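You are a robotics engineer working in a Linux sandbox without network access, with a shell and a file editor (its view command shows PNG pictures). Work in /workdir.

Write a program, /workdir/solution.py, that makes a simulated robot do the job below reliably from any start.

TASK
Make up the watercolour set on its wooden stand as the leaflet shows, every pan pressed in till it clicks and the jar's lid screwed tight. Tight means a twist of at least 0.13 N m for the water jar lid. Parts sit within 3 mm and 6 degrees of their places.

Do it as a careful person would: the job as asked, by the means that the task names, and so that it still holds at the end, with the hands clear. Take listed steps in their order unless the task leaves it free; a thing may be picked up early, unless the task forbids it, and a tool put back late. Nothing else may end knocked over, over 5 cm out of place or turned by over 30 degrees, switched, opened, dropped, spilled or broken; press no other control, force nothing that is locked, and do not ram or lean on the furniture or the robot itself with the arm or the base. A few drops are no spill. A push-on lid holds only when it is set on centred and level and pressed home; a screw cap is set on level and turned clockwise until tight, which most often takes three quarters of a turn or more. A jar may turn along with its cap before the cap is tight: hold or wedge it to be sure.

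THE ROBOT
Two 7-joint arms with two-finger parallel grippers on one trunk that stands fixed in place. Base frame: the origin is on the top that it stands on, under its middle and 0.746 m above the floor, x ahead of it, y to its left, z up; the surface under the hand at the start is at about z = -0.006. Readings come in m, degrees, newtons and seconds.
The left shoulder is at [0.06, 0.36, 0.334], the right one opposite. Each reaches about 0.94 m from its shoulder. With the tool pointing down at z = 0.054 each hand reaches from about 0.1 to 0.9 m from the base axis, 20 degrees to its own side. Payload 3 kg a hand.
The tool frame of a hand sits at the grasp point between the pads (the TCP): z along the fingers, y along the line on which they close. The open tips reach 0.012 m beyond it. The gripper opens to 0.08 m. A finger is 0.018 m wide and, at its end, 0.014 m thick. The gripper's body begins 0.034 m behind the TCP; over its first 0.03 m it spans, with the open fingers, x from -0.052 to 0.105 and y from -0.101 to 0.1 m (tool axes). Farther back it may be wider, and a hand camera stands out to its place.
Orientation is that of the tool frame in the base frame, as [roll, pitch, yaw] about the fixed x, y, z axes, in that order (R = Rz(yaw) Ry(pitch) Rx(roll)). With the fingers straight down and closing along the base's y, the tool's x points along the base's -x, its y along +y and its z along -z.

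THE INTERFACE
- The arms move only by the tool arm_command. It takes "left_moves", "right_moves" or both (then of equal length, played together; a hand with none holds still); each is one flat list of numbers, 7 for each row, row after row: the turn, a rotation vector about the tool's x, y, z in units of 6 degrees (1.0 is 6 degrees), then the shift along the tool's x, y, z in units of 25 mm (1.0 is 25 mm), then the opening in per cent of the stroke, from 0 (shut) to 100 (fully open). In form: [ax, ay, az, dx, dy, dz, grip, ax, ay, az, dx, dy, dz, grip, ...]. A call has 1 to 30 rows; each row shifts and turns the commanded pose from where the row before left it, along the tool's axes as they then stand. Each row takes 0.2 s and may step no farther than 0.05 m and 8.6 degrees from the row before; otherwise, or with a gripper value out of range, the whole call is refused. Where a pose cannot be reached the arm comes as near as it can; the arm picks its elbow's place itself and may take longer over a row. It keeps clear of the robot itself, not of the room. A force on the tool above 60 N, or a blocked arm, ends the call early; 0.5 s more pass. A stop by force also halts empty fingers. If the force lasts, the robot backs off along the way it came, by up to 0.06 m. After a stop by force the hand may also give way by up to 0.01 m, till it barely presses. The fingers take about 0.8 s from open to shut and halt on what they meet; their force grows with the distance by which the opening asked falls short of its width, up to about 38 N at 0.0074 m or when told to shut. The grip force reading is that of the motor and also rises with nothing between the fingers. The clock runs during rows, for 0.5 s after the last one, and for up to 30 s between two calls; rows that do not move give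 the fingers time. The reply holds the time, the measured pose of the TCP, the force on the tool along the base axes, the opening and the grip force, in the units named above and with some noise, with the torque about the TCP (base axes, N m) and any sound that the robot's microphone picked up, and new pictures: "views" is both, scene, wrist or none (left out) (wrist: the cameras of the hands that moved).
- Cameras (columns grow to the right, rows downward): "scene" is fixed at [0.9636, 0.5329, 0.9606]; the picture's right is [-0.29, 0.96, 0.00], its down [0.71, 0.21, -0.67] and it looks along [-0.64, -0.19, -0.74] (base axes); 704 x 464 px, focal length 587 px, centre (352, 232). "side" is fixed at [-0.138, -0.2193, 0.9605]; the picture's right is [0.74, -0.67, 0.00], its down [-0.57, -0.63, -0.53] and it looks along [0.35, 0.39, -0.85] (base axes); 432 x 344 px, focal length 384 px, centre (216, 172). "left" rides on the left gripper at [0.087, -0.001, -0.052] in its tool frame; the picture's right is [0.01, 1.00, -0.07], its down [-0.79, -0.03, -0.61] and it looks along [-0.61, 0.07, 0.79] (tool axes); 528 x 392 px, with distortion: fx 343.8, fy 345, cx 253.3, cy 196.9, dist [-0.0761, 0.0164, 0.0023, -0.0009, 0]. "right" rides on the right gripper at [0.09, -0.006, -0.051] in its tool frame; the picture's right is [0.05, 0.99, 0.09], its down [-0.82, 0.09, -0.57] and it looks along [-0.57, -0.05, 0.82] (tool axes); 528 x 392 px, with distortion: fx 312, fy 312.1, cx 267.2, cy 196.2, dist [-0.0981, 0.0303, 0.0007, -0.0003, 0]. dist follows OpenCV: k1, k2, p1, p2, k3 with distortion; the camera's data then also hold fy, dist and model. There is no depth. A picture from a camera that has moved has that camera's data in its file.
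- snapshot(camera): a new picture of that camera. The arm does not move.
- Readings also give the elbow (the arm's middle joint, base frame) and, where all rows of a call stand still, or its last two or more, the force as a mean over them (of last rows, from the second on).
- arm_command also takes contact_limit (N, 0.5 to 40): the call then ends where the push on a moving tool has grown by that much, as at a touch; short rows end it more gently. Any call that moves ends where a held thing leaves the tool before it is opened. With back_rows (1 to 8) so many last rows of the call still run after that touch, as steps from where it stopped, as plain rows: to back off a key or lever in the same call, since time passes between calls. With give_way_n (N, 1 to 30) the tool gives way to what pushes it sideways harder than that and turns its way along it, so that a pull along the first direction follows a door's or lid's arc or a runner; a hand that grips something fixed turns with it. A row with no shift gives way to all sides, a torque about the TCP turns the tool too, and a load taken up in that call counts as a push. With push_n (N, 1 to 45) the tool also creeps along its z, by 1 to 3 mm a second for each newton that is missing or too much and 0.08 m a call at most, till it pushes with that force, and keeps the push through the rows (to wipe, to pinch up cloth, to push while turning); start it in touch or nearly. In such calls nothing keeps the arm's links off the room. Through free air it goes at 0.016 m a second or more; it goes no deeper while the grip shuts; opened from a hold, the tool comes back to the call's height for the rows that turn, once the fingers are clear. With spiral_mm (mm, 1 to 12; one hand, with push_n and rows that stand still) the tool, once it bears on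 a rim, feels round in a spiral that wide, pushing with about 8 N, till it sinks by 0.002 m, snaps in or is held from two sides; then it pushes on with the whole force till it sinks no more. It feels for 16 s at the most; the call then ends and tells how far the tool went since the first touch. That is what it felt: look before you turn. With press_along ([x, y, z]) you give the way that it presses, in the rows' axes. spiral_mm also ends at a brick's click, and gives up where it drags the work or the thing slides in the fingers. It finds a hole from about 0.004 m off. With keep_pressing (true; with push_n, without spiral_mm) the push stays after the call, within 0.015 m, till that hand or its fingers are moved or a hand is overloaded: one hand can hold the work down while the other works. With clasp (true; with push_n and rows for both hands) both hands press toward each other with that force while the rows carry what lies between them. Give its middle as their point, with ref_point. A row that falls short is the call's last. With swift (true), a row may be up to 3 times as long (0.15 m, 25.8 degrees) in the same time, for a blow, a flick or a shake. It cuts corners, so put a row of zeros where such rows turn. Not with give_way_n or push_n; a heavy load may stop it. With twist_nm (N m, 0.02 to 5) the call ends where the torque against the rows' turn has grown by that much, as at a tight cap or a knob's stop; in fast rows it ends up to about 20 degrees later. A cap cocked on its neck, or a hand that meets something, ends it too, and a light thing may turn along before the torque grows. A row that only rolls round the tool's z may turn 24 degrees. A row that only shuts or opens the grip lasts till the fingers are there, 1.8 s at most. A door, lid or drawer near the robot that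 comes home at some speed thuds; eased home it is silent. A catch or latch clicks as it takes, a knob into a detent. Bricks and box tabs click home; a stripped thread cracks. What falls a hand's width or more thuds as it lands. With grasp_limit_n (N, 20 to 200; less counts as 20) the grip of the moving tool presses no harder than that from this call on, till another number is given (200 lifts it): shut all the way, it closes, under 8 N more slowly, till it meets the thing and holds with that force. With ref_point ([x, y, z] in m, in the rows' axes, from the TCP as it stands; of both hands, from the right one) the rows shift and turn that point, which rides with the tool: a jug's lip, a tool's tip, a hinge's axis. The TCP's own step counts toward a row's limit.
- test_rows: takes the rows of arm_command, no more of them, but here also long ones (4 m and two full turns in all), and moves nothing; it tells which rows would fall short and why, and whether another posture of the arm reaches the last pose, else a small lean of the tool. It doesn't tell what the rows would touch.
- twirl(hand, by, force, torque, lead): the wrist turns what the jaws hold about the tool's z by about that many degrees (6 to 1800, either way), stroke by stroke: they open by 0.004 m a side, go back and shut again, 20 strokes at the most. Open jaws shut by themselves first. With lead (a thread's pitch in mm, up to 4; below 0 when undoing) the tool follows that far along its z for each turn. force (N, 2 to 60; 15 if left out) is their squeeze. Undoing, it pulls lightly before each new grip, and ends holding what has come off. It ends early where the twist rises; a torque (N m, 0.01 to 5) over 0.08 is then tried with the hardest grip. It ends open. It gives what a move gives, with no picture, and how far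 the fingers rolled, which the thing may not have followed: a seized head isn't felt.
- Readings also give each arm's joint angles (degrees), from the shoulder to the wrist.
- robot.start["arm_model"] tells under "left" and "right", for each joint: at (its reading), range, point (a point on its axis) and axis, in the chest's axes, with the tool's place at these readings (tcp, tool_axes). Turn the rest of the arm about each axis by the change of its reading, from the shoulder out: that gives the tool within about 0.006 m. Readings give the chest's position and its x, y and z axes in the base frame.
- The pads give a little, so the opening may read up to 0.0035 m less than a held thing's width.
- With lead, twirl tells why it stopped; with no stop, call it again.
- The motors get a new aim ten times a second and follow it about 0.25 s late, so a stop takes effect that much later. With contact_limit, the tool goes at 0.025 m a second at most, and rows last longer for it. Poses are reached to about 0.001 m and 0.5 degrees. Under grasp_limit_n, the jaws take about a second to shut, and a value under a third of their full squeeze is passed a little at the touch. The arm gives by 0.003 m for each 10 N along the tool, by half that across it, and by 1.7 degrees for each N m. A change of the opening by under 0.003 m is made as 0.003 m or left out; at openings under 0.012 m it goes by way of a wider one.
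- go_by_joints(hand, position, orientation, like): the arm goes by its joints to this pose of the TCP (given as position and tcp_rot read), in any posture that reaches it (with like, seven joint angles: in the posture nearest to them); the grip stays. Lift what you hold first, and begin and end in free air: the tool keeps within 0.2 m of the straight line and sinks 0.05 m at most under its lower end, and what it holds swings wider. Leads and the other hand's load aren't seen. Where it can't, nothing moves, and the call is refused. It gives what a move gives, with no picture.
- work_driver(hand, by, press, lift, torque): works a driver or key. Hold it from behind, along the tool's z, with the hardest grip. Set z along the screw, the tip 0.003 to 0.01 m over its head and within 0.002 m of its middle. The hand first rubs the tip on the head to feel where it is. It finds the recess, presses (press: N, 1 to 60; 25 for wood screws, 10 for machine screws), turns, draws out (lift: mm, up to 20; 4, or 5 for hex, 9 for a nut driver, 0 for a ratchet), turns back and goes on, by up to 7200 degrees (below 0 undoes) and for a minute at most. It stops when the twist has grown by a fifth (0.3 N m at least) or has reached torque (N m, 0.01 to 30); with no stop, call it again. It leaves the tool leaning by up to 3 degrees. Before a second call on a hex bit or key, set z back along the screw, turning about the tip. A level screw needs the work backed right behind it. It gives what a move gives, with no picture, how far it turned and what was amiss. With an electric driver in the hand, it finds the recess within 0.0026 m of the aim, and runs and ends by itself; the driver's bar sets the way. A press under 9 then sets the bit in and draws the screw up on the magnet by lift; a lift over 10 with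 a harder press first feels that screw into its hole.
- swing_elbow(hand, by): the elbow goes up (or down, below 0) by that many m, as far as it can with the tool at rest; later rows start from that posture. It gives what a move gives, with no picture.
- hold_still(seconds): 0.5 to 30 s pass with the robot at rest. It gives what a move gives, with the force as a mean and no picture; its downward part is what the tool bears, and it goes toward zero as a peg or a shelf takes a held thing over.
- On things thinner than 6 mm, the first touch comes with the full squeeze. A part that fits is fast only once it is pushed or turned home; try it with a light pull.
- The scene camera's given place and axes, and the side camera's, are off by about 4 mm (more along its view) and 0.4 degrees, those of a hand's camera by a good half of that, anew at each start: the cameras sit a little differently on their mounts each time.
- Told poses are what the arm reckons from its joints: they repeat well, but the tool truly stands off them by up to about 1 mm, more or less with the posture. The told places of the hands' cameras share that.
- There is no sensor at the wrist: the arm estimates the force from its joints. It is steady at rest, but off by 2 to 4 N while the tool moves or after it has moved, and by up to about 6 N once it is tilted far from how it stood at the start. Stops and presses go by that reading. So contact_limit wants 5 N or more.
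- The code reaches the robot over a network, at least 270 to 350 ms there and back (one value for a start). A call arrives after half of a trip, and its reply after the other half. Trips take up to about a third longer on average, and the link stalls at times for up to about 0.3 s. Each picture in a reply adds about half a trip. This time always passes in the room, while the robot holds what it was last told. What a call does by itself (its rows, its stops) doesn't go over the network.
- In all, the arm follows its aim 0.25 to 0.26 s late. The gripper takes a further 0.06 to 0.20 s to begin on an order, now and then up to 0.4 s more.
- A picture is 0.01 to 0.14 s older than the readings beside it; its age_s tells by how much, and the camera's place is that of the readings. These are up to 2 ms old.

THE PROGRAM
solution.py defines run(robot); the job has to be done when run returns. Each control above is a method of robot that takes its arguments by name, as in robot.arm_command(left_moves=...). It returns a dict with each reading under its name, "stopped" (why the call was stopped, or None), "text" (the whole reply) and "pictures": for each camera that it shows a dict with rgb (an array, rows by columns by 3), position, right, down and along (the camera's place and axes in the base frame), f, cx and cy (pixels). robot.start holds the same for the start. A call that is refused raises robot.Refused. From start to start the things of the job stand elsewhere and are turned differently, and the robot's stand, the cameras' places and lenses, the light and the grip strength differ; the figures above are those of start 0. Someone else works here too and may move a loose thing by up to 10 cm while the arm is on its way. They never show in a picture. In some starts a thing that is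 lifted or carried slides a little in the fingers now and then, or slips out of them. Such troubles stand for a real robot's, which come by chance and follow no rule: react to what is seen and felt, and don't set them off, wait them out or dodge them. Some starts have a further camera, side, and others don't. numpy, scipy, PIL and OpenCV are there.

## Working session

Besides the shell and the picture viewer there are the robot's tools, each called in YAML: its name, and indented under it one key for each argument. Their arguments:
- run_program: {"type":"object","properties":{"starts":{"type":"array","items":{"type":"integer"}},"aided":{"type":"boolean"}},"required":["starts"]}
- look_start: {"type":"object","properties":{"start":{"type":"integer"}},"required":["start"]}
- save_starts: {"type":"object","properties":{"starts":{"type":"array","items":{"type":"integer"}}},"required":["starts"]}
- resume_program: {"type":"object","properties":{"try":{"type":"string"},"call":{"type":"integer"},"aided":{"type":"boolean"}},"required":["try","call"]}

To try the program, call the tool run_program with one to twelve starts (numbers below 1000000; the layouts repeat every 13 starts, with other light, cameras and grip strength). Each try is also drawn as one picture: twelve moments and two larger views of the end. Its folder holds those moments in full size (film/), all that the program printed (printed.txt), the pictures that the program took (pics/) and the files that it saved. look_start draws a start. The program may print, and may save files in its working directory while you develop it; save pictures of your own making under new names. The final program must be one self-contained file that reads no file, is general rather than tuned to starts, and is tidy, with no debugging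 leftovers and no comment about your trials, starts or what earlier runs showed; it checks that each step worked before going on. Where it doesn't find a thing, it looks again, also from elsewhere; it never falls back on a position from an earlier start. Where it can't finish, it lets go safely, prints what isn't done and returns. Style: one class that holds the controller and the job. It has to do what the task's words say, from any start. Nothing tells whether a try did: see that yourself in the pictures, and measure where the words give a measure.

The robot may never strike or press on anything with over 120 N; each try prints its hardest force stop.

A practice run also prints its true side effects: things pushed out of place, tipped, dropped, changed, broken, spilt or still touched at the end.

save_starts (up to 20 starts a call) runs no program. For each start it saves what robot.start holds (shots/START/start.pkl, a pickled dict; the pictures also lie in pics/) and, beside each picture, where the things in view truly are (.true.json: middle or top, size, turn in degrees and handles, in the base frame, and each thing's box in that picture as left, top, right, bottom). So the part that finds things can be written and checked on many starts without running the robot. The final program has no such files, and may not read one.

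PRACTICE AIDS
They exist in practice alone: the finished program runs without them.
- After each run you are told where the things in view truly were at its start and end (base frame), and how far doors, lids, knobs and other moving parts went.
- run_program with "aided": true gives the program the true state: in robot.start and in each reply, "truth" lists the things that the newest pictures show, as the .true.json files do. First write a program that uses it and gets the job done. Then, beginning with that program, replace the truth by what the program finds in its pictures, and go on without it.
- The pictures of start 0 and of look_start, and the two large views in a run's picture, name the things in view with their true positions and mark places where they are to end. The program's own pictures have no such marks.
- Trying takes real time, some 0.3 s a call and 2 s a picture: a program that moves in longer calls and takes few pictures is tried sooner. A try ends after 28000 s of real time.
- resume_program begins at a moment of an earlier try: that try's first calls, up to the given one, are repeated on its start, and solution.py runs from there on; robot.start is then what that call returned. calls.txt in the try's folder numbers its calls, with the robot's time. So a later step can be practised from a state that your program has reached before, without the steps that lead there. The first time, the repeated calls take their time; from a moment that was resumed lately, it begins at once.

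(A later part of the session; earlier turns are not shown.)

```bash
cd /workdir && cat src/0*.py src/10*.py src/20*.py src/30*.py 2>/dev/null
```

```text
"""Makes up the watercolour set on its wooden stand as the leaflet shows.

Lengths are in millimetres and angles in degrees; a pose is a 4 x 4 matrix in the base frame.
"""
from itertools import islice
from types import SimpleNamespace as Record

import cv2
import numpy as np
from scipy.ndimage import gaussian_filter1d
from scipy.optimize import linear_sum_assignment
from scipy.sparse.csgraph import dijkstra
from scipy.spatial.transform import Rotation

# ---------------------------------------------------------------- geometry

X, Y, Z = range(3)
norm = np.linalg.norm
inv = np.linalg.inv


def shift(x=0.0, y=0.0, z=0.0):
    pose = np.eye(4)
    pose[:3, 3] = x, y, z
    return pose


def turn(axis, degrees):
    """A turn about a coordinate axis; an array of angles gives an array of poses."""
    angle = np.radians(degrees)
    pose = np.zeros(np.shape(angle) + (4, 4))
    i, j = (axis + 1) % 3, (axis + 2) % 3
    pose[..., axis, axis] = pose[..., 3, 3] = 1
    pose[..., i, i] = pose[..., j, j] = np.cos(angle)
    pose[..., j, i] = np.sin(angle)
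    pose[..., i, j] = -pose[..., j, i]
    return pose


def to_pose(vector):
    """The pose of a shift and a rotation vector."""
    pose = shift(*vector[:3])
    pose[:3, :3] = cv2.Rodrigues(np.radians(vector[3:6]))[0]
    return pose


def to_vector(pose):
    return np.r_[pose[:3, 3], Rotation.from_matrix(pose[:3, :3]).as_rotvec(degrees=True)]


def apply(pose, points):
    return np.asarray(points, float) @ np.swapaxes(pose[..., :3, :3], -1, -2) + pose[..., None, :3, 3]


def heading_of(pose, axis=X):
    return np.degrees(np.arctan2(pose[Y, axis], pose[X, axis]))


def tilt_of(pose):
    return np.degrees(np.arccos(np.clip(pose[Z, Z], -1, 1)))


def solid(pose, half=(0, 0, 0), radius=0.0, pad=0.0):
    """A box about a pose, widened by radius around its z and by pad all round."""
    return np.r_[inv(pose)[:3].ravel(), half, radius, pad]


def padded(solids, pad):
    return [np.r_[one[:-1], one[-1] + pad] for one in solids]


def distances(points, solids):
    """Signed distances from points (..., 3) to each solid."""
    solids = np.asarray(solids, np.float32)
    flat = np.reshape(points, (-1, 3)).astype(np.float32)
    x, y, z = (np.abs(flat @ solids[:, 4 * i:4 * i + 3].T + solids[:, 4 * i + 3]) - solids[:, 12 + i]
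               for i in (X, Y, Z))

    def corner(a, b):
        return np.sqrt(np.maximum(a, 0) ** 2 + np.maximum(b, 0) ** 2) + np.minimum(np.maximum(a, b), 0)

    gaps = corner(corner(x, y) - solids[:, 15], z) - solids[:, 16]
    return gaps.reshape(np.shape(points)[:-1] + (len(solids),))


def clearance(centres, radii, solids, far=60.0):
    """The least gap between each set of balls (..., n, 3) and the solids, counted up to far."""
    low, high = centres.reshape(-1, 3).min(0), centres.reshape(-1, 3).max(0)
    near = distances((low + high) / 2, solids) < norm(high - low) / 2 + np.max(radii) + far
    gaps = distances(centres, np.asarray(solids)[near]).min(-1, initial=1e4) - radii
    return np.minimum(gaps.min(-1), far)


# ---------------------------------------------------------------- the robot's shape and reach

SIDES = {'left': 1, 'right': -1}
OTHER = {'left': 'right', 'right': 'left'}
MIRROR = np.outer([1, -1, 1, 1], [1, -1, 1, 1])  # the left arm is the right one's mirror image
SHOULDER = shift(60, -360, 334)
UPPER_ARM, FOREARM, WRIST = (82.5, 0, 316), (-82.5, 0, 384), (-88, 0, 207)
JOINT_RANGE = np.array([[-164, 164], [-99, 99], [-164, 164], [28, 174], [-164, 164], [-33, 179], [-209, 119]])
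JOINT_COMFORT = np.array([25, 15, 25, 12, 25, 20, 20])
PARKED = np.array([-60.0, -38, 0, 128, 0, 90, -45])
STROKE = 80.0
LENS = shift(89, 0, -52) @ turn(Y, -32)  # about where a hand camera sits, z into its free view

# Balls (x, y, z, radius) that cover the links from the shoulder to the wrist, in the links' frames.
LINK_BALLS = [np.array(balls, float) for balls in (
    [(0, 55, 0, 72), (0, -55, 0, 72), (0, 0, 100, 65), (0, 0, 170, 60)],
    [(-82, 0, -80, 60), (-40, 30, -30, 60), (0, 55, 0, 60)],
    [(0, -55, 0, 60), (-45, -30, 40, 60), (-82, 0, 95, 60)],
    [(0, 0, -230, 58), (0, 25, -180, 50), (0, 60, -130, 35), (0, 80, -80, 33), (0, 75, 0, 55)],
    [(0, 0, 0, 56), (-44, 0, 0, 50), (-88, 0, -35, 52), (-88, 0, 15, 52)])]
HAND_BALLS = np.array([(0, 0, -140, 47), (-38, -38, -125, 35), (-35, 0, -60, 23), (60, 0, -75, 15), (97, 0, -65, 25)]
                      + [(0, y, z, 30) for y in (-76, -40, 0, 40, 76) for z in (-62, -92)], float)
ARM_RADII = np.vstack(LINK_BALLS + [HAND_BALLS])[:, 3]
UPPER_BALLS, LOWER_BALLS, WRIST_BALLS = slice(0, 4), slice(4, 21), slice(14, None)

MAST = [solid(shift(0, 0, 15), (0, 0, 30), 52), solid(shift(0, 0, 65), (0, 0, 22), 40),
        solid(shift(-23, 0, 97), (92, 28, 11)), solid(shift(-87, 0, 104), (0, 0, 17), 30),
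        solid(shift(-3, 0, 100) @ turn(Y, -14) @ shift(z=450), (0, 0, 450), 19)]
FEET = {side: [solid(shift(60, 360 * sign, 60), (0, 0, 70), 76), solid(shift(60, 360 * sign, 200), (0, 0, 70), 64),
               solid(shift(-25, 360 * sign, 40), (45, 70, 50), 25)] for side, sign in SIDES.items()}
PLATES = [solid(shift(25, 355 * sign, -20), (135, 96, 20)) for sign in SIDES.values()]


def tool_pose(point, heading, lean=0.0):
    """Fingers down with the hand camera looking toward heading; lean raises the camera's side."""
    return shift(*point) @ turn(Z, heading) @ turn(Y, 180 + np.asarray(lean))


def tips_at(height, heading, lean, roll=0, over=(0, 0, 8)):
    """The tool pose that has a point of the tool over the origin and the fingertips down at that height."""
    pose = tool_pose((0, 0, 0), heading) @ turn(X, roll) @ turn(Y, lean) @ inv(shift(*over))
    return shift(z=height - apply(pose, [(-9, 0, 12), (9, 0, 12)])[:, Z].min()) @ pose


def backed(poses, way):
    """Tool poses drawn back by that way: first straight up, then along the fingers and on upward."""
    along = max(way - 20, 0)
    poses = poses @ shift(z=-along)
    poses[..., Z, 3] += way - along + along * np.maximum(0.8 + poses[..., Z, Z], 0)
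    return poses


def viewing(target, distance, heading, lean):
    """The tool pose at which the hand camera looks at the target from that distance."""
    return tool_pose(target, heading, lean) @ shift(*-LENS[:3, 3] - distance * LENS[:3, Z])


def link_frames(side, joints):
    """The frames of the five links and of the tool for postures (..., 7)."""
    q = np.moveaxis(np.asarray(joints, float), -1, 0)
    frames = [SHOULDER @ turn(Z, q[0]) @ turn(Y, q[1])]
    for step in (turn(Z, q[2]) @ shift(*UPPER_ARM), turn(Y, q[3]), shift(*FOREARM) @ turn(Z, q[4]),
                 turn(Y, q[5]), shift(*WRIST) @ turn(Z, q[6])):
        frames.append(frames[-1] @ step)
    return frames if side == 'right' else [frame * MIRROR for frame in frames]


def arm_balls(side, frames):
    flip = [1, -SIDES[side], 1]
    return np.concatenate([apply(frame, balls[:, :3] * flip)
                           for frame, balls in zip(frames, LINK_BALLS + [HAND_BALLS])], -2)


def self_clearance(balls):
    gaps = norm(balls[..., UPPER_BALLS, None, :] - balls[..., None, WRIST_BALLS, :], axis=-1)
    return (gaps - ARM_RADII[UPPER_BALLS, None] - ARM_RADII[WRIST_BALLS]).min((-1, -2))


def gripper_points(opening):
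    """Points on the fingers and on the underside of the gripper, in the tool frame."""
    fingers = [(x, sign * (opening / 2 + y), z) for sign in (-1, 1) for x in (-9, -3, 3, 9)
               for z, thick in ((12, 14), (2, 14), (-8, 15), (-20, 21)) for y in (0, thick / 2, thick)]
    body = [(x, y, z) for y in np.linspace(-101, 101, 13) for x, z in ((-16, -34), (16, -34), (-29, -62), (29, -62))]
    cameras = [(x, y, z) for y in (-18, 18) for x, z in ((-35, -36), (-52, -42), (80, -48), (105, -42), (120, -62))]
    return np.array(fingers + body + cameras, float)


def postures(side, poses):
    """Postures (..., n, 7) that give each tool pose, over a sweep of the last joint; NaN where there is none."""
    poses = np.asarray(poses) if side == 'right' else np.asarray(poses) * MIRROR
    q7 = np.arange(-206.0, 118, 3)
    wrist = inv(SHOULDER) @ poses[..., None, :, :] @ (turn(Z, -q7) @ inv(shift(*WRIST)))
    reach = np.einsum('...ij,...i->...j', wrist[..., :3, :3], wrist[..., :3, 3])
    upper, fore = norm(UPPER_ARM), norm(FOREARM)
    upper_angle, fore_angle = np.arctan2(UPPER_ARM[X], UPPER_ARM[Z]), np.arctan2(FOREARM[X], FOREARM[Z])
    found = []
    with np.errstate(invalid='ignore', divide='ignore'):
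        bend = np.arccos(((reach ** 2).sum(-1) - upper ** 2 - fore ** 2) / (2 * upper * fore))
        q4 = np.degrees(bend + upper_angle - fore_angle)
        across = upper * np.sin(fore_angle - bend) + FOREARM[X]
        along = upper * np.cos(fore_angle - bend) + FOREARM[Z]
        swivel = np.arcsin(-reach[..., Y] / across)
        for twist in (swivel, np.copysign(np.pi, swivel) - swivel):
            q6 = np.degrees(np.arctan2(across * np.cos(twist), along) - np.arctan2(reach[..., X], reach[..., Z]))
            q5, q6 = np.degrees(twist), (q6 + 90) % 360 - 90
            r = wrist @ turn(Y, -q6) @ turn(Z, -q5) @ turn(Y, -q4)
            for sign in (1, -1):
                q1 = np.degrees(np.arctan2(sign * r[..., Y, Z], sign * r[..., X, Z]))
                q2 = np.degrees(sign * np.arccos(r[..., Z, Z]))
                q3 = np.degrees(np.arctan2(sign * r[..., Z, Y], -sign * r[..., Z, X]))
                found.append(np.stack([q1, q2, q3, q4, q5, q6, q7 + 0 * q1], -1))
    found = np.concatenate(found, -2)
    found[~((found > JOINT_RANGE[:, 0] + 1.5) & (found < JOINT_RANGE[:, 1] - 1.5)).all(-1)] = np.nan
    return found


def strain(joints):
    """How awkward postures are: near the joints' ends or with the elbow swung out."""
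    margin = np.minimum(joints - JOINT_RANGE[:, 0], JOINT_RANGE[:, 1] - joints)
    cost = 4 * (np.maximum(1 - margin / JOINT_COMFORT, 0) ** 2).sum(-1)
    cost += (joints[..., 4] / 80) ** 2 + (joints[..., 2] / 90) ** 2 + np.maximum(1 - joints[..., 3] / 70, 0)
    cost += 4 * np.sin(np.radians(joints[..., 1:3])).prod(-1) ** 2
    return np.nan_to_num(cost, nan=np.inf)


def crowding(gap, least, ample):
    """A cost that is nil for an ample gap and infinite under the least one."""
    return np.where(gap < least, np.inf, 3 * np.maximum((ample - gap) / (ample - least), 0) ** 2)


# ---------------------------------------------------------------- pictures and edge models

# An edge model has one row for each sample: its point, the edge's direction, the normal of the face that shows it,
# the direction of its brighter side (or zeros), and how far a round shaft's outline lies beside the point.
POINT, TANGENT, FACING, BRIGHT, BULGE = slice(0, 3), slice(3, 6), slice(6, 9), slice(9, 12), slice(12, 13)
ANY, UP, DOWN, INWARD, OUTWARD = (0, 0, 0), (0, 0, 1), (0, 0, -1), (-1, 0, 0), (1, 0, 0)


def edge(start, end, count, bright=ANY, facing=UP, bulge=0.0):
    way = np.subtract(end, start)
    shares = 0.06 + 0.88 * (np.arange(count) + 0.5) / count
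    return np.array([np.r_[start + share * way, way / norm(way), facing, bright, bulge] for share in shares])


def moved(pose, edges):
    """The edge model in another frame; the pose may also scale it."""
    size = norm(pose[:3, X])
    directions = edges[:, 3:12].reshape(-1, 3, 3) @ pose[:3, :3].T / size
    return np.c_[apply(pose, edges[:, POINT]), directions.reshape(-1, 9), edges[:, BULGE] * size]


def rectangle(pose, length, width, spacing, bright=ANY, facing=UP):
    """A rectangle's edges in the pose's xy plane."""
    return moved(pose, np.vstack([
        moved(turn(Z, angle), edge((a / 2, -b / 2, 0), (a / 2, b / 2, 0), int(b / spacing) + 1, bright, facing))
        for angle, a, b in ((0, length, width), (90, width, length), (180, length, width), (270, width, length))]))


def circle(pose, radius, count, bright=ANY, facing=UP):
    sample = edge((radius, -1, 0), (radius, 1, 0), 1, bright, facing)
    return np.vstack([moved(pose @ turn(Z, 360 * i / count), sample) for i in range(count)])


def posts(length, width, low, high, count):
    """The upright edges of a box, once for each face that shows them."""
    return np.vstack([edge((x * length / 2, y * width / 2, low), (x * length / 2, y * width / 2, high), count, ANY, facing)
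                      for x in (-1, 1) for y in (-1, 1) for facing in ((x, 0, 0), (0, y, 0))])


def shaft(height, profile, spacing):
    """The outline of a round shaft along x, with a profile of (x, radius) pairs."""
    xs, radii = np.transpose(profile)
    return np.vstack([edge((x - 1, 0, height), (x + 1, 0, height), 1, ANY, ANY, sign * np.interp(x, xs, radii))
                      for x in np.arange(xs[0] + 2, xs[-1], spacing) for sign in (-1, 1)])


def scaling(size):
    return np.diag([size, size, size, 1.0])


def box_corners(low, high):
    return np.array([(x, y, z) for x in (low[X], high[X]) for y in (low[Y], high[Y]) for z in (low[Z], high[Z])], float)


def make_picture(data, side, tool, opening, mount):
    """A hand camera's picture with its pose (eye) and a mask of what the fingers leave free."""
    told = shift(*np.multiply(data['position'], 1000))
    told[:3, :3] = Rotation.from_matrix(np.transpose([data['right'], data['down'], data['along']])).as_matrix()
    rgb = np.asarray(data['rgb'], np.float32)
    picture = Record(rgb=rgb, side=side, tool=tool, told=told, eye=told @ mount, free=np.zeros(rgb.shape[:2], np.uint8),
                     focal=np.array([data['f'], data.get('fy', data['f'])]), centre=np.array([data['cx'], data['cy']]),
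                     dist=data.get('dist', np.zeros(5)))
    picture.free[3:-3, 3:-3] = 1
    inner = opening / 2
    for sign in (-1, 1):
        knuckle = box_corners((-10, inner, -10), (10, inner + 15, -8))
        for end in (box_corners((-9, inner, 0), (9, inner + 14, 12)), box_corners((-11, inner, -40), (11, inner + 28, -34))):
            cover(picture, apply(tool, np.vstack([knuckle, end]) * [1, sign, 1]))
    return picture


def to_pixels(picture, points):
    """Pixels of points given in the camera's frame; those far outside its view come out negative."""
    depth = np.maximum(points[..., Z], 1e-3)
    x, y = points[..., X] / depth, points[..., Y] / depth
    k1, k2, p1, p2, k3 = picture.dist
    r = np.minimum(x * x + y * y, 2.5)
    grow = 1 + r * (k1 + r * (k2 + r * k3))
    bent = np.stack([x * grow + 2 * p1 * x * y + p2 * (r + 2 * x * x), y * grow + p1 * (r + 2 * y * y) + 2 * p2 * x * y], -1)
    return np.where(r[..., None] < 2.5, picture.centre + picture.focal * bent, -1000)


def project(picture, points):
    return to_pixels(picture, apply(inv(picture.eye), points))


def lookup(image, pixels, how=cv2.INTER_LINEAR):
    """The image's values at pixels (n, 2) or (n, m, 2); zero outside it."""
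    pixels = np.asarray(pixels, np.float32)
    values = cv2.remap(image, pixels.reshape(len(pixels), -1, 2), None, how)
    return values.reshape(pixels.shape[:-1] + image.shape[2:])


def is_free(picture, pixels):
    return lookup(picture.free, pixels, cv2.INTER_NEAREST) > 0


def cover(picture, points):
    """Marks the hull of the points as hiding what lies behind it."""
    pixels = project(picture, points)
    pixels = pixels[pixels[:, 0] > -1000]
    if len(pixels):
        hull = cv2.convexHull(np.round(pixels).astype(np.int32))
        cv2.fillConvexPoly(picture.free, hull, 0)
        cv2.polylines(picture.free, [hull], True, 0, 5)


def hidden(points, eye, solids):
    """Which of the points the solids hide from an eye."""
    if not len(solids) or not len(points):
        return np.zeros(len(points), bool)
    shares = np.linspace(0.1, 0.93, 28)[:, None, None] ** 2
    return (distances(points + shares * (eye - points), solids) < 0.5).any((0, 2))


def in_view(picture, edges, solids=()):
    """The samples of a model, given in the camera's frame, as they show: points, pixels, normals, visibility."""
    beside = np.cross(edges[:, TANGENT], edges[:, POINT])
    points = edges[:, POINT] + edges[:, BULGE] * beside / norm(beside, axis=1, keepdims=True)
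    pixels = to_pixels(picture, points)
    along = to_pixels(picture, points + 0.1 * edges[:, TANGENT]) - pixels
    normals = along[:, ::-1] * [1, -1] / np.maximum(norm(along, axis=1, keepdims=True), 1e-9)
    facing = (edges[:, FACING] * points).sum(1) <= -0.25 * norm(points, axis=1) * norm(edges[:, FACING], axis=1)
    shown = facing & is_free(picture, pixels)
    shown[shown] = ~hidden(apply(picture.eye, points[shown]), picture.eye[:3, 3], solids)
    return Record(points=points, bulge=points - edges[:, POINT], pixels=pixels, normals=normals, facing=facing, shown=shown)


def match_edges(picture, edges, reach, solids):
    """Finds for each sample the best edge within reach pixels across it."""
    view = in_view(picture, edges, solids)
    steps = np.arange(-reach - 3, reach + 3.01, 1 / 3)
    across = view.pixels[:, None] + steps[:, None] * view.normals[:, None]
    along = view.normals[:, None, ::-1] * [-1, 1]
    profile = np.mean([lookup(picture.rgb, across + offset * along) for offset in range(-2, 3)], 0)
    slope = 3 * gaussian_filter1d(profile, 2, axis=1, order=1)
    strength = norm(slope, axis=2) * np.sqrt(130 / (profile.mean(2) + 20))
    brighter = ((to_pixels(picture, view.points + 0.1 * edges[:, BRIGHT]) - view.pixels) * view.normals).sum(1)
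    peaks = (strength >= np.roll(strength, 1, 1)) & (strength >= np.roll(strength, -1, 1)) & (np.abs(steps) <= reach)
    peaks &= (slope.sum(2) * np.sign(brighter)[:, None] >= 0) & is_free(picture, across)
    merit = peaks * np.sqrt(strength) * np.exp(-0.5 * (steps / reach) ** 2)
    rows, best = np.arange(len(edges)), merit.argmax(1).clip(1, len(steps) - 2)
    before, top, after = (strength[rows, best + i] for i in (-1, 0, 1))
    offset = steps[best] + ((before - after) / np.minimum(before - 2 * top + after, -1e-6)).clip(-1, 1) / 6
    view.found = view.pixels + offset[:, None] * view.normals
    view.evidence = view.shown[:, None] * peaks * np.clip((strength - 3) / 6, 0, 1)
    view.weights = view.evidence[rows, best]
    return view


def vote(evidence, slopes):
    """The change of parameters that puts most samples on an edge, from the evidence across each and its slopes."""
    random = np.random.default_rng(0)
    draws = 1.3 * random.normal(size=(6000, slopes.shape[1]))
    fine = 1 / np.maximum(np.sqrt((slopes ** 2).mean(0)), 1.5)
    for blur in (4, 2.5, 2):
        smooth = gaussian_filter1d(evidence, blur, axis=1) * blur * 2.5
        columns = np.rint(3 * draws @ slopes.T + evidence.shape[1] // 2).astype(int).clip(0, evidence.shape[1] - 1)
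        scores = smooth[np.arange(len(slopes)), columns].sum(1) - 0.005 * len(slopes) * (draws ** 2).sum(1)
        best = draws[np.argsort(-scores)[:60]]
        draws = np.vstack([best, np.repeat(best, 25, 0) + 0.7 * fine * random.normal(size=(1500, len(fine)))])
    return best[0]


def fit_edges(pictures, place, spread, reaches, solids=(), voting=False):
    """Fits parameters, each starting at zero and known to within its spread, so that a model meets the edges.

    place(parameters, picture) gives the model in that camera's frame. Edges are looked for within each of the reaches
    in turn; with voting, the first one is searched as a whole. The result holds the parameters, the share of the shown
    samples that lie on an edge (quality), and the number and the share of the samples that show.
    """
    spread = np.asarray(spread, float)
    values = np.zeros(len(spread))

    def misses(values):
        parts = []
        for picture, view in zip(pictures, views):
            points = place(values * spread, picture)[:, POINT] + view.bulge
            parts.append(((to_pixels(picture, points) - view.found) * view.normals).sum(1))
        return np.concatenate(parts)[shown]

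    for reach in reaches:
        views = [match_edges(picture, place(values * spread, picture), reach, solids) for picture in pictures]
        shown = np.concatenate([view.shown for view in views])
        if not shown.any():
            return Record(values=0 * spread, count=0, shown=0.0, quality=0.0)
        weights = np.concatenate([view.weights for view in views])[shown]
        start = misses(values)
        slopes = np.transpose([(misses(values + 1e-3 * unit) - start) / 1e-3 for unit in np.eye(len(values))])
        if voting:
            values, voting = vote(np.vstack([view.evidence for view in views])[shown], slopes), False
            continue
        change = np.zeros(len(values))
        for tolerance in np.geomspace(reach, max(reach / 6, 0.4), 5):
            trust = weights / (1 + ((start + slopes @ change) / tolerance) ** 2) / 0.6 ** 2
            change = -np.linalg.solve((slopes.T * trust) @ slopes + np.eye(len(values)), (slopes.T * trust) @ start + values)
        values = values + change
    leeway = np.maximum(170 / np.concatenate([view.points[:, Z] for view in views])[shown], 1)
    return Record(values=values * spread, count=shown.sum(), shown=shown.sum() / sum(view.facing.sum() for view in views),
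                  quality=np.mean(weights * (np.abs(misses(values)) < leeway)))


def plane_view(picture, plane, half, step):
    """The picture laid flat on a plane, half (x, y) around its origin: the colours, and where they are valid."""
    xs, ys = (np.arange(-int(extent / step), int(extent / step) + 1) * step for extent in half)
    grid = np.stack([*np.meshgrid(xs, ys), np.zeros((len(ys), len(xs)))], -1)
    pixels = project(picture, grid @ plane[:3, :3].T + plane[:3, 3])
    return lookup(picture.rgb, pixels), is_free(picture, pixels)


def scan(picture, outline, plane, half, step, angles, count):
    """The poses on a plane at which a flat outline fits the picture's edges best, as (score, pose) pairs."""
    margin = int(norm(outline[:, :2], axis=1).max() / step) + 2
    colours, valid = plane_view(picture, plane, np.add(half, margin * step), step)
    colours = cv2.GaussianBlur(np.sqrt(colours + 20), (0, 0), 0.8)
    across, down = (cv2.Sobel(colours, -1, i, 1 - i, scale=1 / 8) for i in (1, 0))
    energy = (across ** 2 + down ** 2).sum(2) + 0.25 ** 2
    valid = cv2.erode(valid.astype(np.uint8), np.ones((5, 5), np.uint8))
    straight, slanted = valid * (across ** 2 - down ** 2).sum(2) / energy, valid * 2 * (across * down).sum(2) / energy
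    maps = [(-np.cos(twice) * straight - np.sin(twice) * slanted).astype(np.float32)
            for twice in np.arange(24) * np.pi / 12]
    rows, columns = np.subtract(valid.shape, 2 * margin)
    best, best_angle = np.zeros((2, rows, columns), np.float32)
    for angle in angles:
        score = np.zeros_like(best)
        for x, y, _, tx, ty in moved(turn(Z, angle), outline)[:, :5]:
            row, column = margin + round(y / step), margin + round(x / step)
            score += maps[round(np.arctan2(ty, tx) / np.pi * 24) % 24][row:row + rows, column:column + columns]
        best_angle[score > best] = angle
        best = np.maximum(best, score)
    peaks = np.argwhere((best == cv2.dilate(best, np.ones((7, 7), np.uint8))) & (best > 0.25 * len(outline)))
    return [(best[row, column] / len(outline),
             plane @ shift((column - columns // 2) * step, (row - rows // 2) * step) @ turn(Z, float(best_angle[row, column])))
            for row, column in sorted(peaks, key=lambda peak: -best[tuple(peak)])[:count]]


def colours_at(picture, points, solids=()):
    """The colours at those of the points that show."""
    pixels = project(picture, points)
    return lookup(picture.rgb, pixels)[is_free(picture, pixels) & ~hidden(points, picture.eye[:3, 3], solids)]
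```

```bash
cd /workdir && cat src/40*.py src/45*.py
```

```text
# ---------------------------------------------------------------- the set, at its nominal size

# The stand's frame lies in the middle of its top face: x toward the dishes' end, y toward the brush rests.
BOARD, BOARD_HEIGHT, WELL_DEPTH = (310, 200), 17.0, 5.0
PAN_WELLS = [[(-132 + 26.5 * i, y) for i in range(6)] for y in (-12, -68)]  # in the order of the leaflet's steps
PAN_ORDER = [1, 5, 0, 2, 3, 4, *range(6, 12)]  # the two by the rests are held by their long sides, so they go in first
ERASER_WELL, DISH_WELLS, JAR_WELL = (50, -40), [(116, -67), (116, -5)], (116, 63)
NOTCHES, NOTCH_FLOOR = [(-60, 82.5), (-60, 57), (-60, 31.5)], 8.0
RESTS, REST_HALF = [(-110, 57.2, 7), (-10, 57.2, 7)], (4, 38.8, 7)
STAND_EDGES = np.vstack(
    [rectangle(shift(*well), 21.8, 32.8, 8, OUTWARD) for row in PAN_WELLS for well in row]
    + [circle(shift(*well), 24.6, 24, OUTWARD) for well in DISH_WELLS]
    + [rectangle(shift(*ERASER_WELL), 23.2, 53.2, 7, OUTWARD), rectangle(shift(*JAR_WELL), 43.1, 43.1, 7, OUTWARD),
       rectangle(np.eye(4), *BOARD, 9)])
TRAY_FLOOR, RACK_FLOOR, LID_FLOOR = 7.0, 15.0, 40.0
TABLE_TINT = (0.97, 1.0, 1.03)

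# The easel's frame lies on the table under the middle of the leaflet's lower edge.
SHEET_SIZE, SHEET = (411, 294), shift(z=6) @ turn(X, 60) @ shift(y=147)
PLAN = SHEET @ shift(123.3, -84.8) @ scaling(134 / BOARD[X])  # the stand's frame in the drawing "from above"
PLAN_EDGES = rectangle(np.eye(4), *BOARD, 15, OUTWARD)
EASEL_EDGES = np.vstack([rectangle(SHEET, *SHEET_SIZE, 15), moved(PLAN, PLAN_EDGES)])


def spots(xs, ys, z):
    return np.array([(x, y, z) for x in xs for y in ys], float)


def find_stand(pictures):
    """The stand's pose and its size against the nominal one, or None."""
    guesses = []
    for picture in pictures:
        eye = picture.eye
        plane = shift(*(eye[:3, 3] + eye[:3, Z] * (BOARD_HEIGHT - 5 - eye[Z, 3]) / eye[Z, Z]))
        for size in (0.95, 1.0, 1.05, 1.1):
            outline = moved(scaling(size), STAND_EDGES[1::4])
            guesses += [(score, pose, size, picture)
                        for score, pose in scan(picture, outline, plane, (330, 330), 4, range(0, 360, 3), 1)]
    for _, pose, size, picture in sorted(guesses, key=lambda guess: -guess[0])[:6]:
        for shown, spread, reaches in (([picture], [6, 6, 0.1, 0, 0, 2, 0.03], (6, 4, 2)),
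                                       (pictures, [6, 6, 8, 0, 0, 2, 0.03], (5, 4, 3))):
            fit = fit_edges(shown, lambda v, p: moved(inv(p.eye) @ pose @ to_pose(v) @ scaling(size + v[6]), STAND_EDGES),
                            spread, reaches)
            pose, size = pose @ to_pose(fit.values), size + fit.values[6]
            if len(shown) == 1 and fit.quality < 0.65:
                break
        else:
            return pose, size
    return None


def find_easel(pictures, stand, table):
    """The easel's pose (with its size), looked for behind the stand by the leaflet's white margin, or None."""
    margin, beyond = (rectangle(SHEET, SHEET_SIZE[X] + more, SHEET_SIZE[Y] + more, 45)[:, POINT] for more in (-16, 20))
    beyond = np.vstack([beyond[beyond[:, Z] < 200], apply(PLAN, spots((-145, 30, 80), (-40, 15), 0))])
    behind = shift(z=table - stand[Z, 3]) @ stand
    places = np.concatenate([behind @ shift(x, y) @ turn(Z, np.arange(-27, 28, 3))
                             for x in range(-220, 201, 12) for y in range(100, 370, 10)])

    def whiteness(points):
        total, count = 0, 3
        for picture in pictures:
            pixels = project(picture, points)
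            total += lookup((np.clip(picture.rgb.min(2) / 200, 0, 1) - 0.7) * picture.free, pixels).sum(1)
            count += is_free(picture, pixels).sum(1)
        return total / count

    fits = []
    for size in (0.88, 0.95, 1.02, 1.09, 1.16):
        guesses = places @ scaling(size)
        for pose in guesses[np.argsort(whiteness(apply(guesses, beyond)) - whiteness(apply(guesses, margin)))[:4]]:
            fit = fit_edges(pictures, lambda v, p: moved(inv(p.eye) @ pose @ to_pose(v) @ scaling(1 + v[6]), EASEL_EDGES),
                            [10, 10, 1, 0.3, 0, 3, 0.03], (12, 8, 5, 3, 2))
            fits.append((fit.quality, pose @ to_pose(fit.values) @ scaling(1 + fit.values[6])))
    quality, pose = max(fits, key=lambda fit: fit[0])
    return pose if quality > 0.4 else None


# ---------------------------------------------------------------- the loose parts

SQUARELY, ALL_ROUND = range(0, 360, 90), range(0, 360, 18)
LEANS = (0, 12, -12, 24, 36, -24, 47, -32, 53, 60, 70)


def make_hold(tips, headings, leans=LEANS, cost=0.0, width=None, roll=0, short=0.0):
    """A way to hold a part: with the fingertips at that height, at any of the headings and leans.

    Width is that of a place narrower than the part; short is how far above its seat the part may be let go.
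    """
    return Record(tips=tips, turns=[(heading, lean) for lean in leans for heading in headings],
                  cost=cost, width=width, roll=roll, short=short)


def make_kind(name, extent, outline, foot, edges, paint, symmetry, holds, floor=0.0):
    """A kind of part, described standing on z = 0 and kept in a frame at its middle.

    Its top's outline and its foot serve to find it, the edges to locate it from close by and the paint spots to
    tell its colour. It is the same again after a turn by symmetry, and it starts on a floor that high above the table.
    """
    middle = shift(z=-extent[Z] / 2)
    return Record(name=name, half=np.divide(extent, 2), outline=moved(middle, outline), paint=apply(middle, paint),
                  contour=moved(middle, np.vstack([outline] + foot)), edges=moved(middle, np.vstack(edges)),
                  symmetry=symmetry, round=symmetry < 90, long=symmetry == 360, holds=holds, floor=floor)


def make_stick(name, profile, paint_end):
    ends = [edge((x, -2, 4.5), (x, 2, 4.5), 3) for x in (profile[0][0], paint_end)]
    return make_kind(name, (184, 9, 9), np.vstack([shaft(4.5, profile, 9)] + ends), [],
                     [shaft(4.5, profile, 4), moved(shift(z=4.1), ends[1]), moved(shift(z=profile[0][1] - 0.5), ends[0])],
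                     spots(range(-80, 51, 5), (-1, 1), 5), 360,
                     [make_hold(0.5, (0, 180), LEANS[:5], abs(roll) / 10, roll=roll) for roll in (0, 8, -8, 16, -16)], RACK_FLOOR)


SKYLINE = (-0.9, 0, 0.44)  # the facing of a top edge that only shows against the background
PAN_SHELL = [rectangle(shift(z=13.6), 21.3, 32.4, 2.5, INWARD), rectangle(shift(z=0.8), 21, 32, 4, ANY, OUTWARD),
             posts(21, 32, 2, 12, 2)]
PAN_PAINT = [rectangle(shift(z=14.2), 18.6, 29.8, 4, OUTWARD, (0.7, 0, 0.7)),
             rectangle(shift(z=5.3), 21.3, 32.4, 4, DOWN, OUTWARD)]
PAN, WHITE_PAN = (make_kind(
    'pan', (21, 32, 14.5), rectangle(shift(z=14), 20, 31, 4, ANY, SKYLINE),
    [rectangle(shift(z=5.3), 21.3, 32.4, 4, ANY, OUTWARD)], edges,
    spots((-6, 0, 6), range(-10, 11, 5), 14.3), 180, [make_hold(6.5, SQUARELY, LEANS[:7]), make_hold(10.5, (90, 270), LEANS[:7], 3, short=4.5)],
    TRAY_FLOOR) for edges in (PAN_SHELL + PAN_PAINT, PAN_SHELL))
ERASER = make_kind(
    'eraser', (22, 52, 16), rectangle(shift(z=15.3), 21.5, 51.5, 4), [],
    [rectangle(shift(z=15.3), 21.5, 51.5, 3), rectangle(shift(z=0.8), 22, 52, 4, ANY, OUTWARD), posts(21.5, 51.5, 2, 14, 2)],
    spots((-6, 0, 6), range(-21, 22, 7), 16), 180, [make_hold(6.5, SQUARELY)])
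DISH = make_kind(
    'dish', (48.2, 48.2, 18), circle(shift(z=17.6), 24.2, 40, INWARD), [],
    [circle(shift(z=17.6), 24, 48), circle(shift(z=17.8), 20.9, 36, OUTWARD, (0.8, 0, 0.6)),
     circle(shift(z=0.5), 23.1, 36, ANY, OUTWARD)],
    spots(range(-14, 15, 7), range(-14, 15, 7), 17), 18, [make_hold(7, ALL_ROUND)])
JAR = make_kind(
    'jar', (42.2, 42.2, 45), rectangle(shift(z=34.7), 42.2, 42.2, 5, ANY, SKYLINE),
    [rectangle(shift(z=0.5), 42, 42, 5, ANY, OUTWARD), circle(shift(z=45), 12.6, 20, OUTWARD)],
    [rectangle(shift(z=34.7), 42.2, 42.2, 5), circle(shift(z=45), 16, 24, INWARD), circle(shift(z=45), 12.6, 24, OUTWARD),
     rectangle(shift(z=0.5), 42, 42, 5, ANY, OUTWARD), posts(42, 42, 2, 33, 4)],
    np.vstack([spots((-16, 16), (-16, 16), 35), circle(shift(z=42), 16, 12)[:, POINT]]), 90,
    [make_hold(18, SQUARELY), make_hold(36.5, ALL_ROUND, cost=2, width=32)])
LID = make_kind(
    'lid', (40, 40, 12.3), circle(shift(z=12.3), 19.6, 36, ANY, SKYLINE), [circle(shift(z=0.3), 20.2, 36, DOWN, OUTWARD)],
    [circle(shift(z=12.3), 19.6, 60, ANY, SKYLINE), circle(shift(z=0.3), 20.2, 60, DOWN, OUTWARD)],
    spots(range(-12, 13, 6), range(-12, 13, 6), 12.3), 18, [make_hold(2.5, ALL_ROUND)])
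PENCIL = make_stick('pencil', [(-84.8, 4.4), (67, 4.4), (87, 0.5)], 67.2)
WASH_BRUSH = make_stick('wash brush', [(-88, 2.6), (-62, 4.5), (55, 4.5), (74, 3.5), (81, 4.4), (95, 0.5)], 54.5)
ROUND_BRUSH = make_stick('round brush', [(-88, 2.6), (-62, 4.4), (55, 4.4), (72, 2.5), (78, 2.9), (89, 0.5)], 54.5)

COLOURS = {
    'white': (205, 204, 198), 'yellow': (205, 182, 25), 'orange': (215, 105, 30), 'red': (175, 28, 34),
    'pink': (212, 135, 175), 'green': (35, 135, 45), 'blue': (30, 55, 165), 'grey': (130, 130, 134),
    'purple': (98, 45, 150), 'brown': (105, 56, 36), 'teal': (20, 142, 140), 'black': (32, 32, 35),
    'pale pink': (205, 165, 155), 'light blue': (140, 175, 190)}
PRINTED = {  # the pans' colours on the leaflet, against a brightness of 100 for the wood around them
    'white': (201, 189, 171), 'yellow': (201, 141, 29), 'orange': (203, 74, 34), 'red': (151, 27, 39),
    'pink': (203, 87, 117), 'green': (35, 83, 30), 'blue': (32, 48, 127), 'grey': (91, 87, 83),
    'purple': (68, 38, 100), 'brown': (78, 38, 30), 'teal': (28, 105, 93), 'black': (28, 25, 23)}
STICKS = {'yellow': PENCIL, 'blue': WASH_BRUSH, 'red': ROUND_BRUSH}


def resized(kind, size):
    changes = {name: moved(scaling(size), getattr(kind, name)) for name in ('outline', 'contour', 'edges')}
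    changes.update({name: getattr(kind, name) * size for name in ('half', 'paint', 'floor')})
    return Record(**{**vars(kind), **changes})


def fit_pose(pictures, edges, pose, spread, solids=()):
    """Fits a model's pose, known to within a spread of shifts and turns along its own axes."""
    distance = min(norm(picture.eye[:3, 3] - pose[:3, 3]) for picture in pictures)
    reach = int(min(900 * max(spread[:3]) / distance, 60)) + 4
    fit = fit_edges(pictures, lambda v, p: moved(inv(p.eye) @ pose @ to_pose(v), edges), spread, (reach, 2, 2), solids, True)
    fit.pose = pose @ to_pose(fit.values)
    return fit


def sightings(picture, kind, floor, count):
    """The poses at which the picture shows something like the kind's outline on a floor of that height."""
    eye, top = picture.eye, kind.outline[0, Z]
    distance = (floor + kind.half[Z] + top - eye[Z, 3]) / eye[Z, Z]
    plane = shift(*(eye[:3, 3] + eye[:3, Z] * distance)) @ turn(Z, heading_of(eye))
    angles = [0] if kind.round else np.arange(0, min(kind.symmetry, 180), min(6, 0.4 * distance / kind.half.max()))
    peaks = scan(picture, kind.outline, plane, (0.85 * distance, 0.7 * distance), distance / 280, angles, count)
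    return [pose @ shift(z=-top) @ flip for _, pose in peaks for flip in turn(Z, range(0, kind.symmetry, 180))]


def misfit(colours, paint, light, doubt):
    """How unlike a paint most of the colours are, allowing for sheen and for a light that is only roughly known."""
    if not len(colours):
        return np.inf
    gain, sheen, hue = (grid.reshape(-1, 1) for grid in np.meshgrid(
        np.geomspace(0.25, 2.2, 30), np.linspace(0, 150, 11), np.radians(range(-15, 16, 5))))
    tints = Rotation.from_rotvec(hue * np.full(3, 3 ** -0.5)).apply(paint).clip(0)
    looks = np.minimum(np.hypot(gain * tints, sheen), 255)
    costs = (((colours[:, None] - looks) / (6 + 0.04 * looks.max(1, keepdims=True))) ** 2).sum(2)
    costs += ((np.log(gain / light) / doubt) ** 2 + (sheen / gain / 50) ** 2 + (hue / 0.12) ** 2).ravel()
    return np.percentile(costs.min(1), 70)


def saturation(colours):
    return np.median(np.ptp(colours, axis=1) / (colours.max(1) + 10)) if len(colours) else np.nan
```

```bash
cd /workdir && cat src/50*.py
```

```text
# ---------------------------------------------------------------- the job

HOVER = 100.0  # how far from a part the hand begins and ends its work on it
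SURVEY = [(280, 430, 0, 25), (400, 200, 0, 5), (230, 70, -40, 20)]  # the left hand's first views: x, y, heading, lean
LET_GO = 3.5  # how much wider than a part the fingers open beside its neighbours
PRESSES, TIGHT = (26, 40, 52, 55), 0.2  # the presses on a pan in N, and the twist for the lid in N m
LIKE, SURE = 16.0, 0.5  # the greatest colour misfit and the least edge quality of a part that is recognised


def require(condition, trouble):
    if not condition:
        raise RuntimeError(trouble)


class WatercolourJob:
    """Drives both arms, keeps track of the things on the table and does the job."""

    def __init__(self, robot):
        self.robot = robot
        self.state = dict(robot.start)
        self.sounds = []
        self.aim = {side: self.tool(side) for side in SIDES}  # the commanded poses, which rows start from
        self.opening = {side: STROKE for side in SIDES}
        self.mount = {side: np.eye(4) for side in SIDES}  # corrections to the hand cameras' told places
        self.cast = {side: np.ones(3) for side in SIDES}  # how each hand camera shows grey
        self.side = 'left'  # the arm at work
        self.stand = self.size = self.table = self.easel = None
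        self.parts = []
        self.supports, self.rails = [], []  # as solids: the tray and the rack, and the rack's rails
        self.mirages = []  # places at which a part seemed to be, but was not
        self.bare_spots = []  # where parts have lain, and others can be set down
        self.balked = []  # the hands and tool poses with which something went wrong
        self.work = None  # the tool pose at which the hand is at work, for as long as it is down among the things
        self.held = self.hold = None  # the part in the fingers and its pose in the tool frame

    # ------------------------------------------------------------ controller

    def call(self, control, **arguments):
        reply = getattr(self.robot, control)(**arguments)
        self.state.update(reply)
        self.sounds.append(str(reply.get('heard')))
        return reply

    def tool(self, side=None):
        side = side or self.side
        pose = shift(*np.multiply(self.state[side + '_position'], 1000))
        pose[:3, :3] = Rotation.from_euler('xyz', self.state[side + '_tcp_rot'], degrees=True).as_matrix()
        return pose

    def joints(self, side):
        return np.array(self.state[side + '_joint angles'], float)

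    def width(self):
        return 1000 * self.state[self.side + '_gripper_width']

    def force(self):
        return np.array(self.state[self.side + '_contact_force'], float)

    def rows(self, goals, pace):
        """Rows that lead in straight lines through the goals, pace millimetres each at the most."""
        rows, here = [], self.aim[self.side]
        for goal in goals:
            start, way = here, to_vector(inv(here) @ goal)
            count = int(max(norm(way[:3]) / pace, norm(way[3:]) / 6)) + 1
            for i in range(1, count + 1):
                step = to_vector(inv(here) @ start @ to_pose(way * i / count))
                rows += [*step[3:] / 6, *step[:3] / 25, 100 * self.opening[self.side] / STROKE]
                here = here @ to_pose(step)
        return [float(number) for number in rows]

    def glide(self, *goals, pace=20.0, **options):
        """Moves the tool in straight lines through the goals; with none, it stands still for a row."""
        goals = goals or [self.aim[self.side]]
        rows = self.rows(goals, pace)
        for first in range(0, len(rows), 7 * 30):
            reply = self.call('arm_command', **{self.side + '_moves': rows[first:first + 7 * 30]}, **options)
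            if reply['stopped']:
                break
        self.aim[self.side] = self.tool() if reply['stopped'] else goals[-1]
        return reply

    def nudge(self, *goals, **options):
        """Glides through the goals, making up for how far the tool now stands off its commanded pose."""
        lag = inv(self.tool()) @ self.aim[self.side]
        return self.glide(*(goal @ lag for goal in goals), **options)

    def set_opening(self, opening):
        self.opening[self.side] = min(opening, STROKE)
        self.glide()

    def take_picture(self):
        data = self.glide(views='wrist')['pictures'][self.side]
        return make_picture(data, self.side, self.tool(), self.width(), self.mount[self.side])

    # ------------------------------------------------------------ keeping clear

    def fixtures(self):
        solids = MAST + FEET['left'] + FEET['right']
        return solids + self.easel_solids()

    def easel_solids(self):
        if self.easel is None:
            return []
        size = norm(self.easel[:3, X])
        return [solid(self.easel @ SHEET @ scaling(1 / size) @ shift(z=-40), (*np.multiply(SHEET_SIZE, size / 2) + 4, 40))]

    def things(self, but=None):
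        """The stand, the tray, the rack and the parts as solids."""
        if self.stand is None:
            return []
        solids = [solid(self.stand @ shift(z=-20), (*np.multiply(BOARD, self.size / 2), 20))] + self.supports[:1] + self.rails
        solids += [solid(self.stand @ shift(*np.multiply(rest, self.size)), np.multiply(REST_HALF, self.size)) for rest in RESTS]
        for part in self.parts:
            if part.found and part is not but:
                half = part.kind.half
                solids.append(solid(part.pose, (0, 0, half[Z]), half[X]) if part.kind.round else solid(part.pose, half))
        return solids

    def tall_things(self, side, other_posture):
        """The mast, the easel and the other arm, which the controller gives a wide berth."""
        other = OTHER[side]
        balls = arm_balls(other, link_frames(other, other_posture))
        arm = [solid(shift(*ball), pad=radius) for ball, radius in zip(balls, ARM_RADII)]
        return MAST + padded(self.easel_solids(), 4) + padded(FEET[other], 26) + padded(arm, 20)

    def low_things(self, height=55):
        """A layer that holds what lies on the table, and the easel too for as long as that is not found."""
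        return [solid(np.eye(4), (3000, 3000, 310 if self.easel is None else self.table + height))]

    def arm_gap(self, side, frames, tall):
        """The least gap between the arm in each posture and the robot or the room."""
        balls = arm_balls(side, frames)
        return np.min([clearance(balls, ARM_RADII, tall), self_clearance(balls) - 8,
                       clearance(balls[..., WRIST_BALLS, :], ARM_RADII[WRIST_BALLS], padded(FEET[side], 10)),
                       clearance(balls[..., LOWER_BALLS, :], ARM_RADII[LOWER_BALLS],
                                 padded(self.low_things(15) + self.things(), 10))], 0)

    def best_postures(self, side, tracks):
        """For tracks of tool poses (n, k, 4, 4): the cost of each and the posture to begin it in."""
        options = postures(side, tracks)
        options = np.take_along_axis(options, np.argsort(strain(options))[..., :24, None], -2)
        costs = strain(options)
        valid = np.isfinite(costs)
        if valid.any():
            costs[valid] += crowding(self.arm_gap(side, link_frames(side, options[valid]), self.tall_things(side, PARKED)), 0, 38)
        total = costs[:, -1]
        for k in range(tracks.shape[1] - 2, -1, -1):
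            steps = np.nan_to_num(np.abs(options[:, k, :, None] - options[:, k + 1, None]).max(-1))
            total = np.maximum(costs[:, k], (total[:, None] + (steps / 45) ** 2).min(-1))
        total = total + 0.2 * costs[:, 0] + np.nan_to_num(np.abs(options[:, 0] - self.joints(side)).max(-1)) / 400
        return total.min(1), options[np.arange(len(total)), 0, total.argmin(1)]

    def hand_points(self):
        """Points on the working hand and on what it holds, in the tool frame."""
        points = gripper_points(self.width())
        if self.held:
            points = np.vstack([points, apply(self.hold, box_corners(-self.held.kind.half, self.held.kind.half))])
        return points

    def gaps(self, joints, tall):
        """For postures of the working arm: the gaps of the hand to the table's things and to the rest, and of the arm."""
        frames = link_frames(self.side, joints)
        points = apply(frames[-1], self.hand_points())
        return np.array([clearance(points, 0, self.low_things()), clearance(points, 0, tall + FEET[self.side]),
                         self.arm_gap(self.side, frames, tall)])

    def way_is_clear(self, start, end, tall):
        """Whether turning all joints evenly from one posture to the other keeps clear of everything."""
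        share = np.linspace(0, 1, int(np.abs(end - start).max() / 3) + 3)[:, None]
        joints = start + share * (end - start)
        path = link_frames(self.side, joints)[-1][:, :3, 3]
        if (norm(path - path[0] - share * (path[-1] - path[0]), axis=1).max() > 180
                or path[:, Z].min() < min(path[0, Z], path[-1, Z]) - 35):
            return False
        return all(gaps.min() >= min(22, gaps[0] - 2, gaps[-1] - 2) for gaps in self.gaps(joints, tall))

    def route(self, goal, refused):
        """Postures that lead to the goal by clear joint moves, leaving out the refused moves."""
        side = self.side
        start, tall = self.joints(side), self.tall_things(side, self.joints(OTHER[side]))
        nodes = [(swing, lean, 0, bend, 0, 180 - lean - bend, roll) for swing in range(-105, 141, 35)
                 for lean, bend in ((-55, 140), (-30, 130), (5, 100)) for roll in (-160, -50, 60)]
        for share in (0, 0.5, 1):
            near = start + share * (goal - start)
            pose = link_frames(side, near)[-1]
            aside = [shift(z=lift) @ pose for lift in (50, 120, 220, 330)] + [backed(pose, 90)]
            aside += [shift(x, y, 50) @ pose for x, y in ((-90, 0), (90, 0), (0, -90), (0, 90))]
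            for options in postures(side, aside):
                costs = strain(options) + np.nan_to_num(np.abs(options - near).max(-1)) / 30
                if np.isfinite(costs.min()):
                    nodes.append(options[costs.argmin()])
        nodes = np.vstack([start, goal, np.array(nodes)[self.gaps(nodes, tall).min(0) > 25]])
        lengths = np.abs(nodes[:, None] - nodes).max(-1) + 60
        for end in refused:
            lengths[0, np.abs(nodes - end).max(-1) < 3] = 0
        clear = set()
        while True:
            before = dijkstra(lengths, indices=0, return_predecessors=True)[1]
            require(before[1] >= 0, 'the arm has no clear way')
            chain = [1]
            while chain[0] != 0:
                chain.insert(0, before[chain[0]])
            for a, b in zip(chain, chain[1:]):
                if (a, b) not in clear and not self.way_is_clear(nodes[a], nodes[b], tall):
                    lengths[a, b] = lengths[b, a] = 0
                    break
                clear.add((a, b))
            else:
                return nodes[chain[1:]]

    def travel(self, goal):
        """Takes the arm to a posture through free air."""
        refused = []
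        for _ in range(10):
            for stop in self.route(goal, refused):
                pose = link_frames(self.side, stop)[-1]
                angles = Rotation.from_matrix(pose[:3, :3]).as_euler('xyz', degrees=True)
                try:
                    reply = self.call('go_by_joints', hand=self.side, position=(pose[:3, 3] / 1000).tolist(),
                                      orientation=angles.tolist(), like=stop.tolist())
                except self.robot.Refused:
                    refused.append(stop)
                    break
                self.aim[self.side], refused = self.tool() if reply['stopped'] else pose, []
                require(not reply['stopped'], 'the arm was stopped on its way')
            else:
                return
        raise RuntimeError('the arm refuses the way')

    def use(self, side):
        """Makes this arm the one at work; the other one goes out of its way."""
        if side != self.side:
            self.travel(PARKED)
            self.side = side
```

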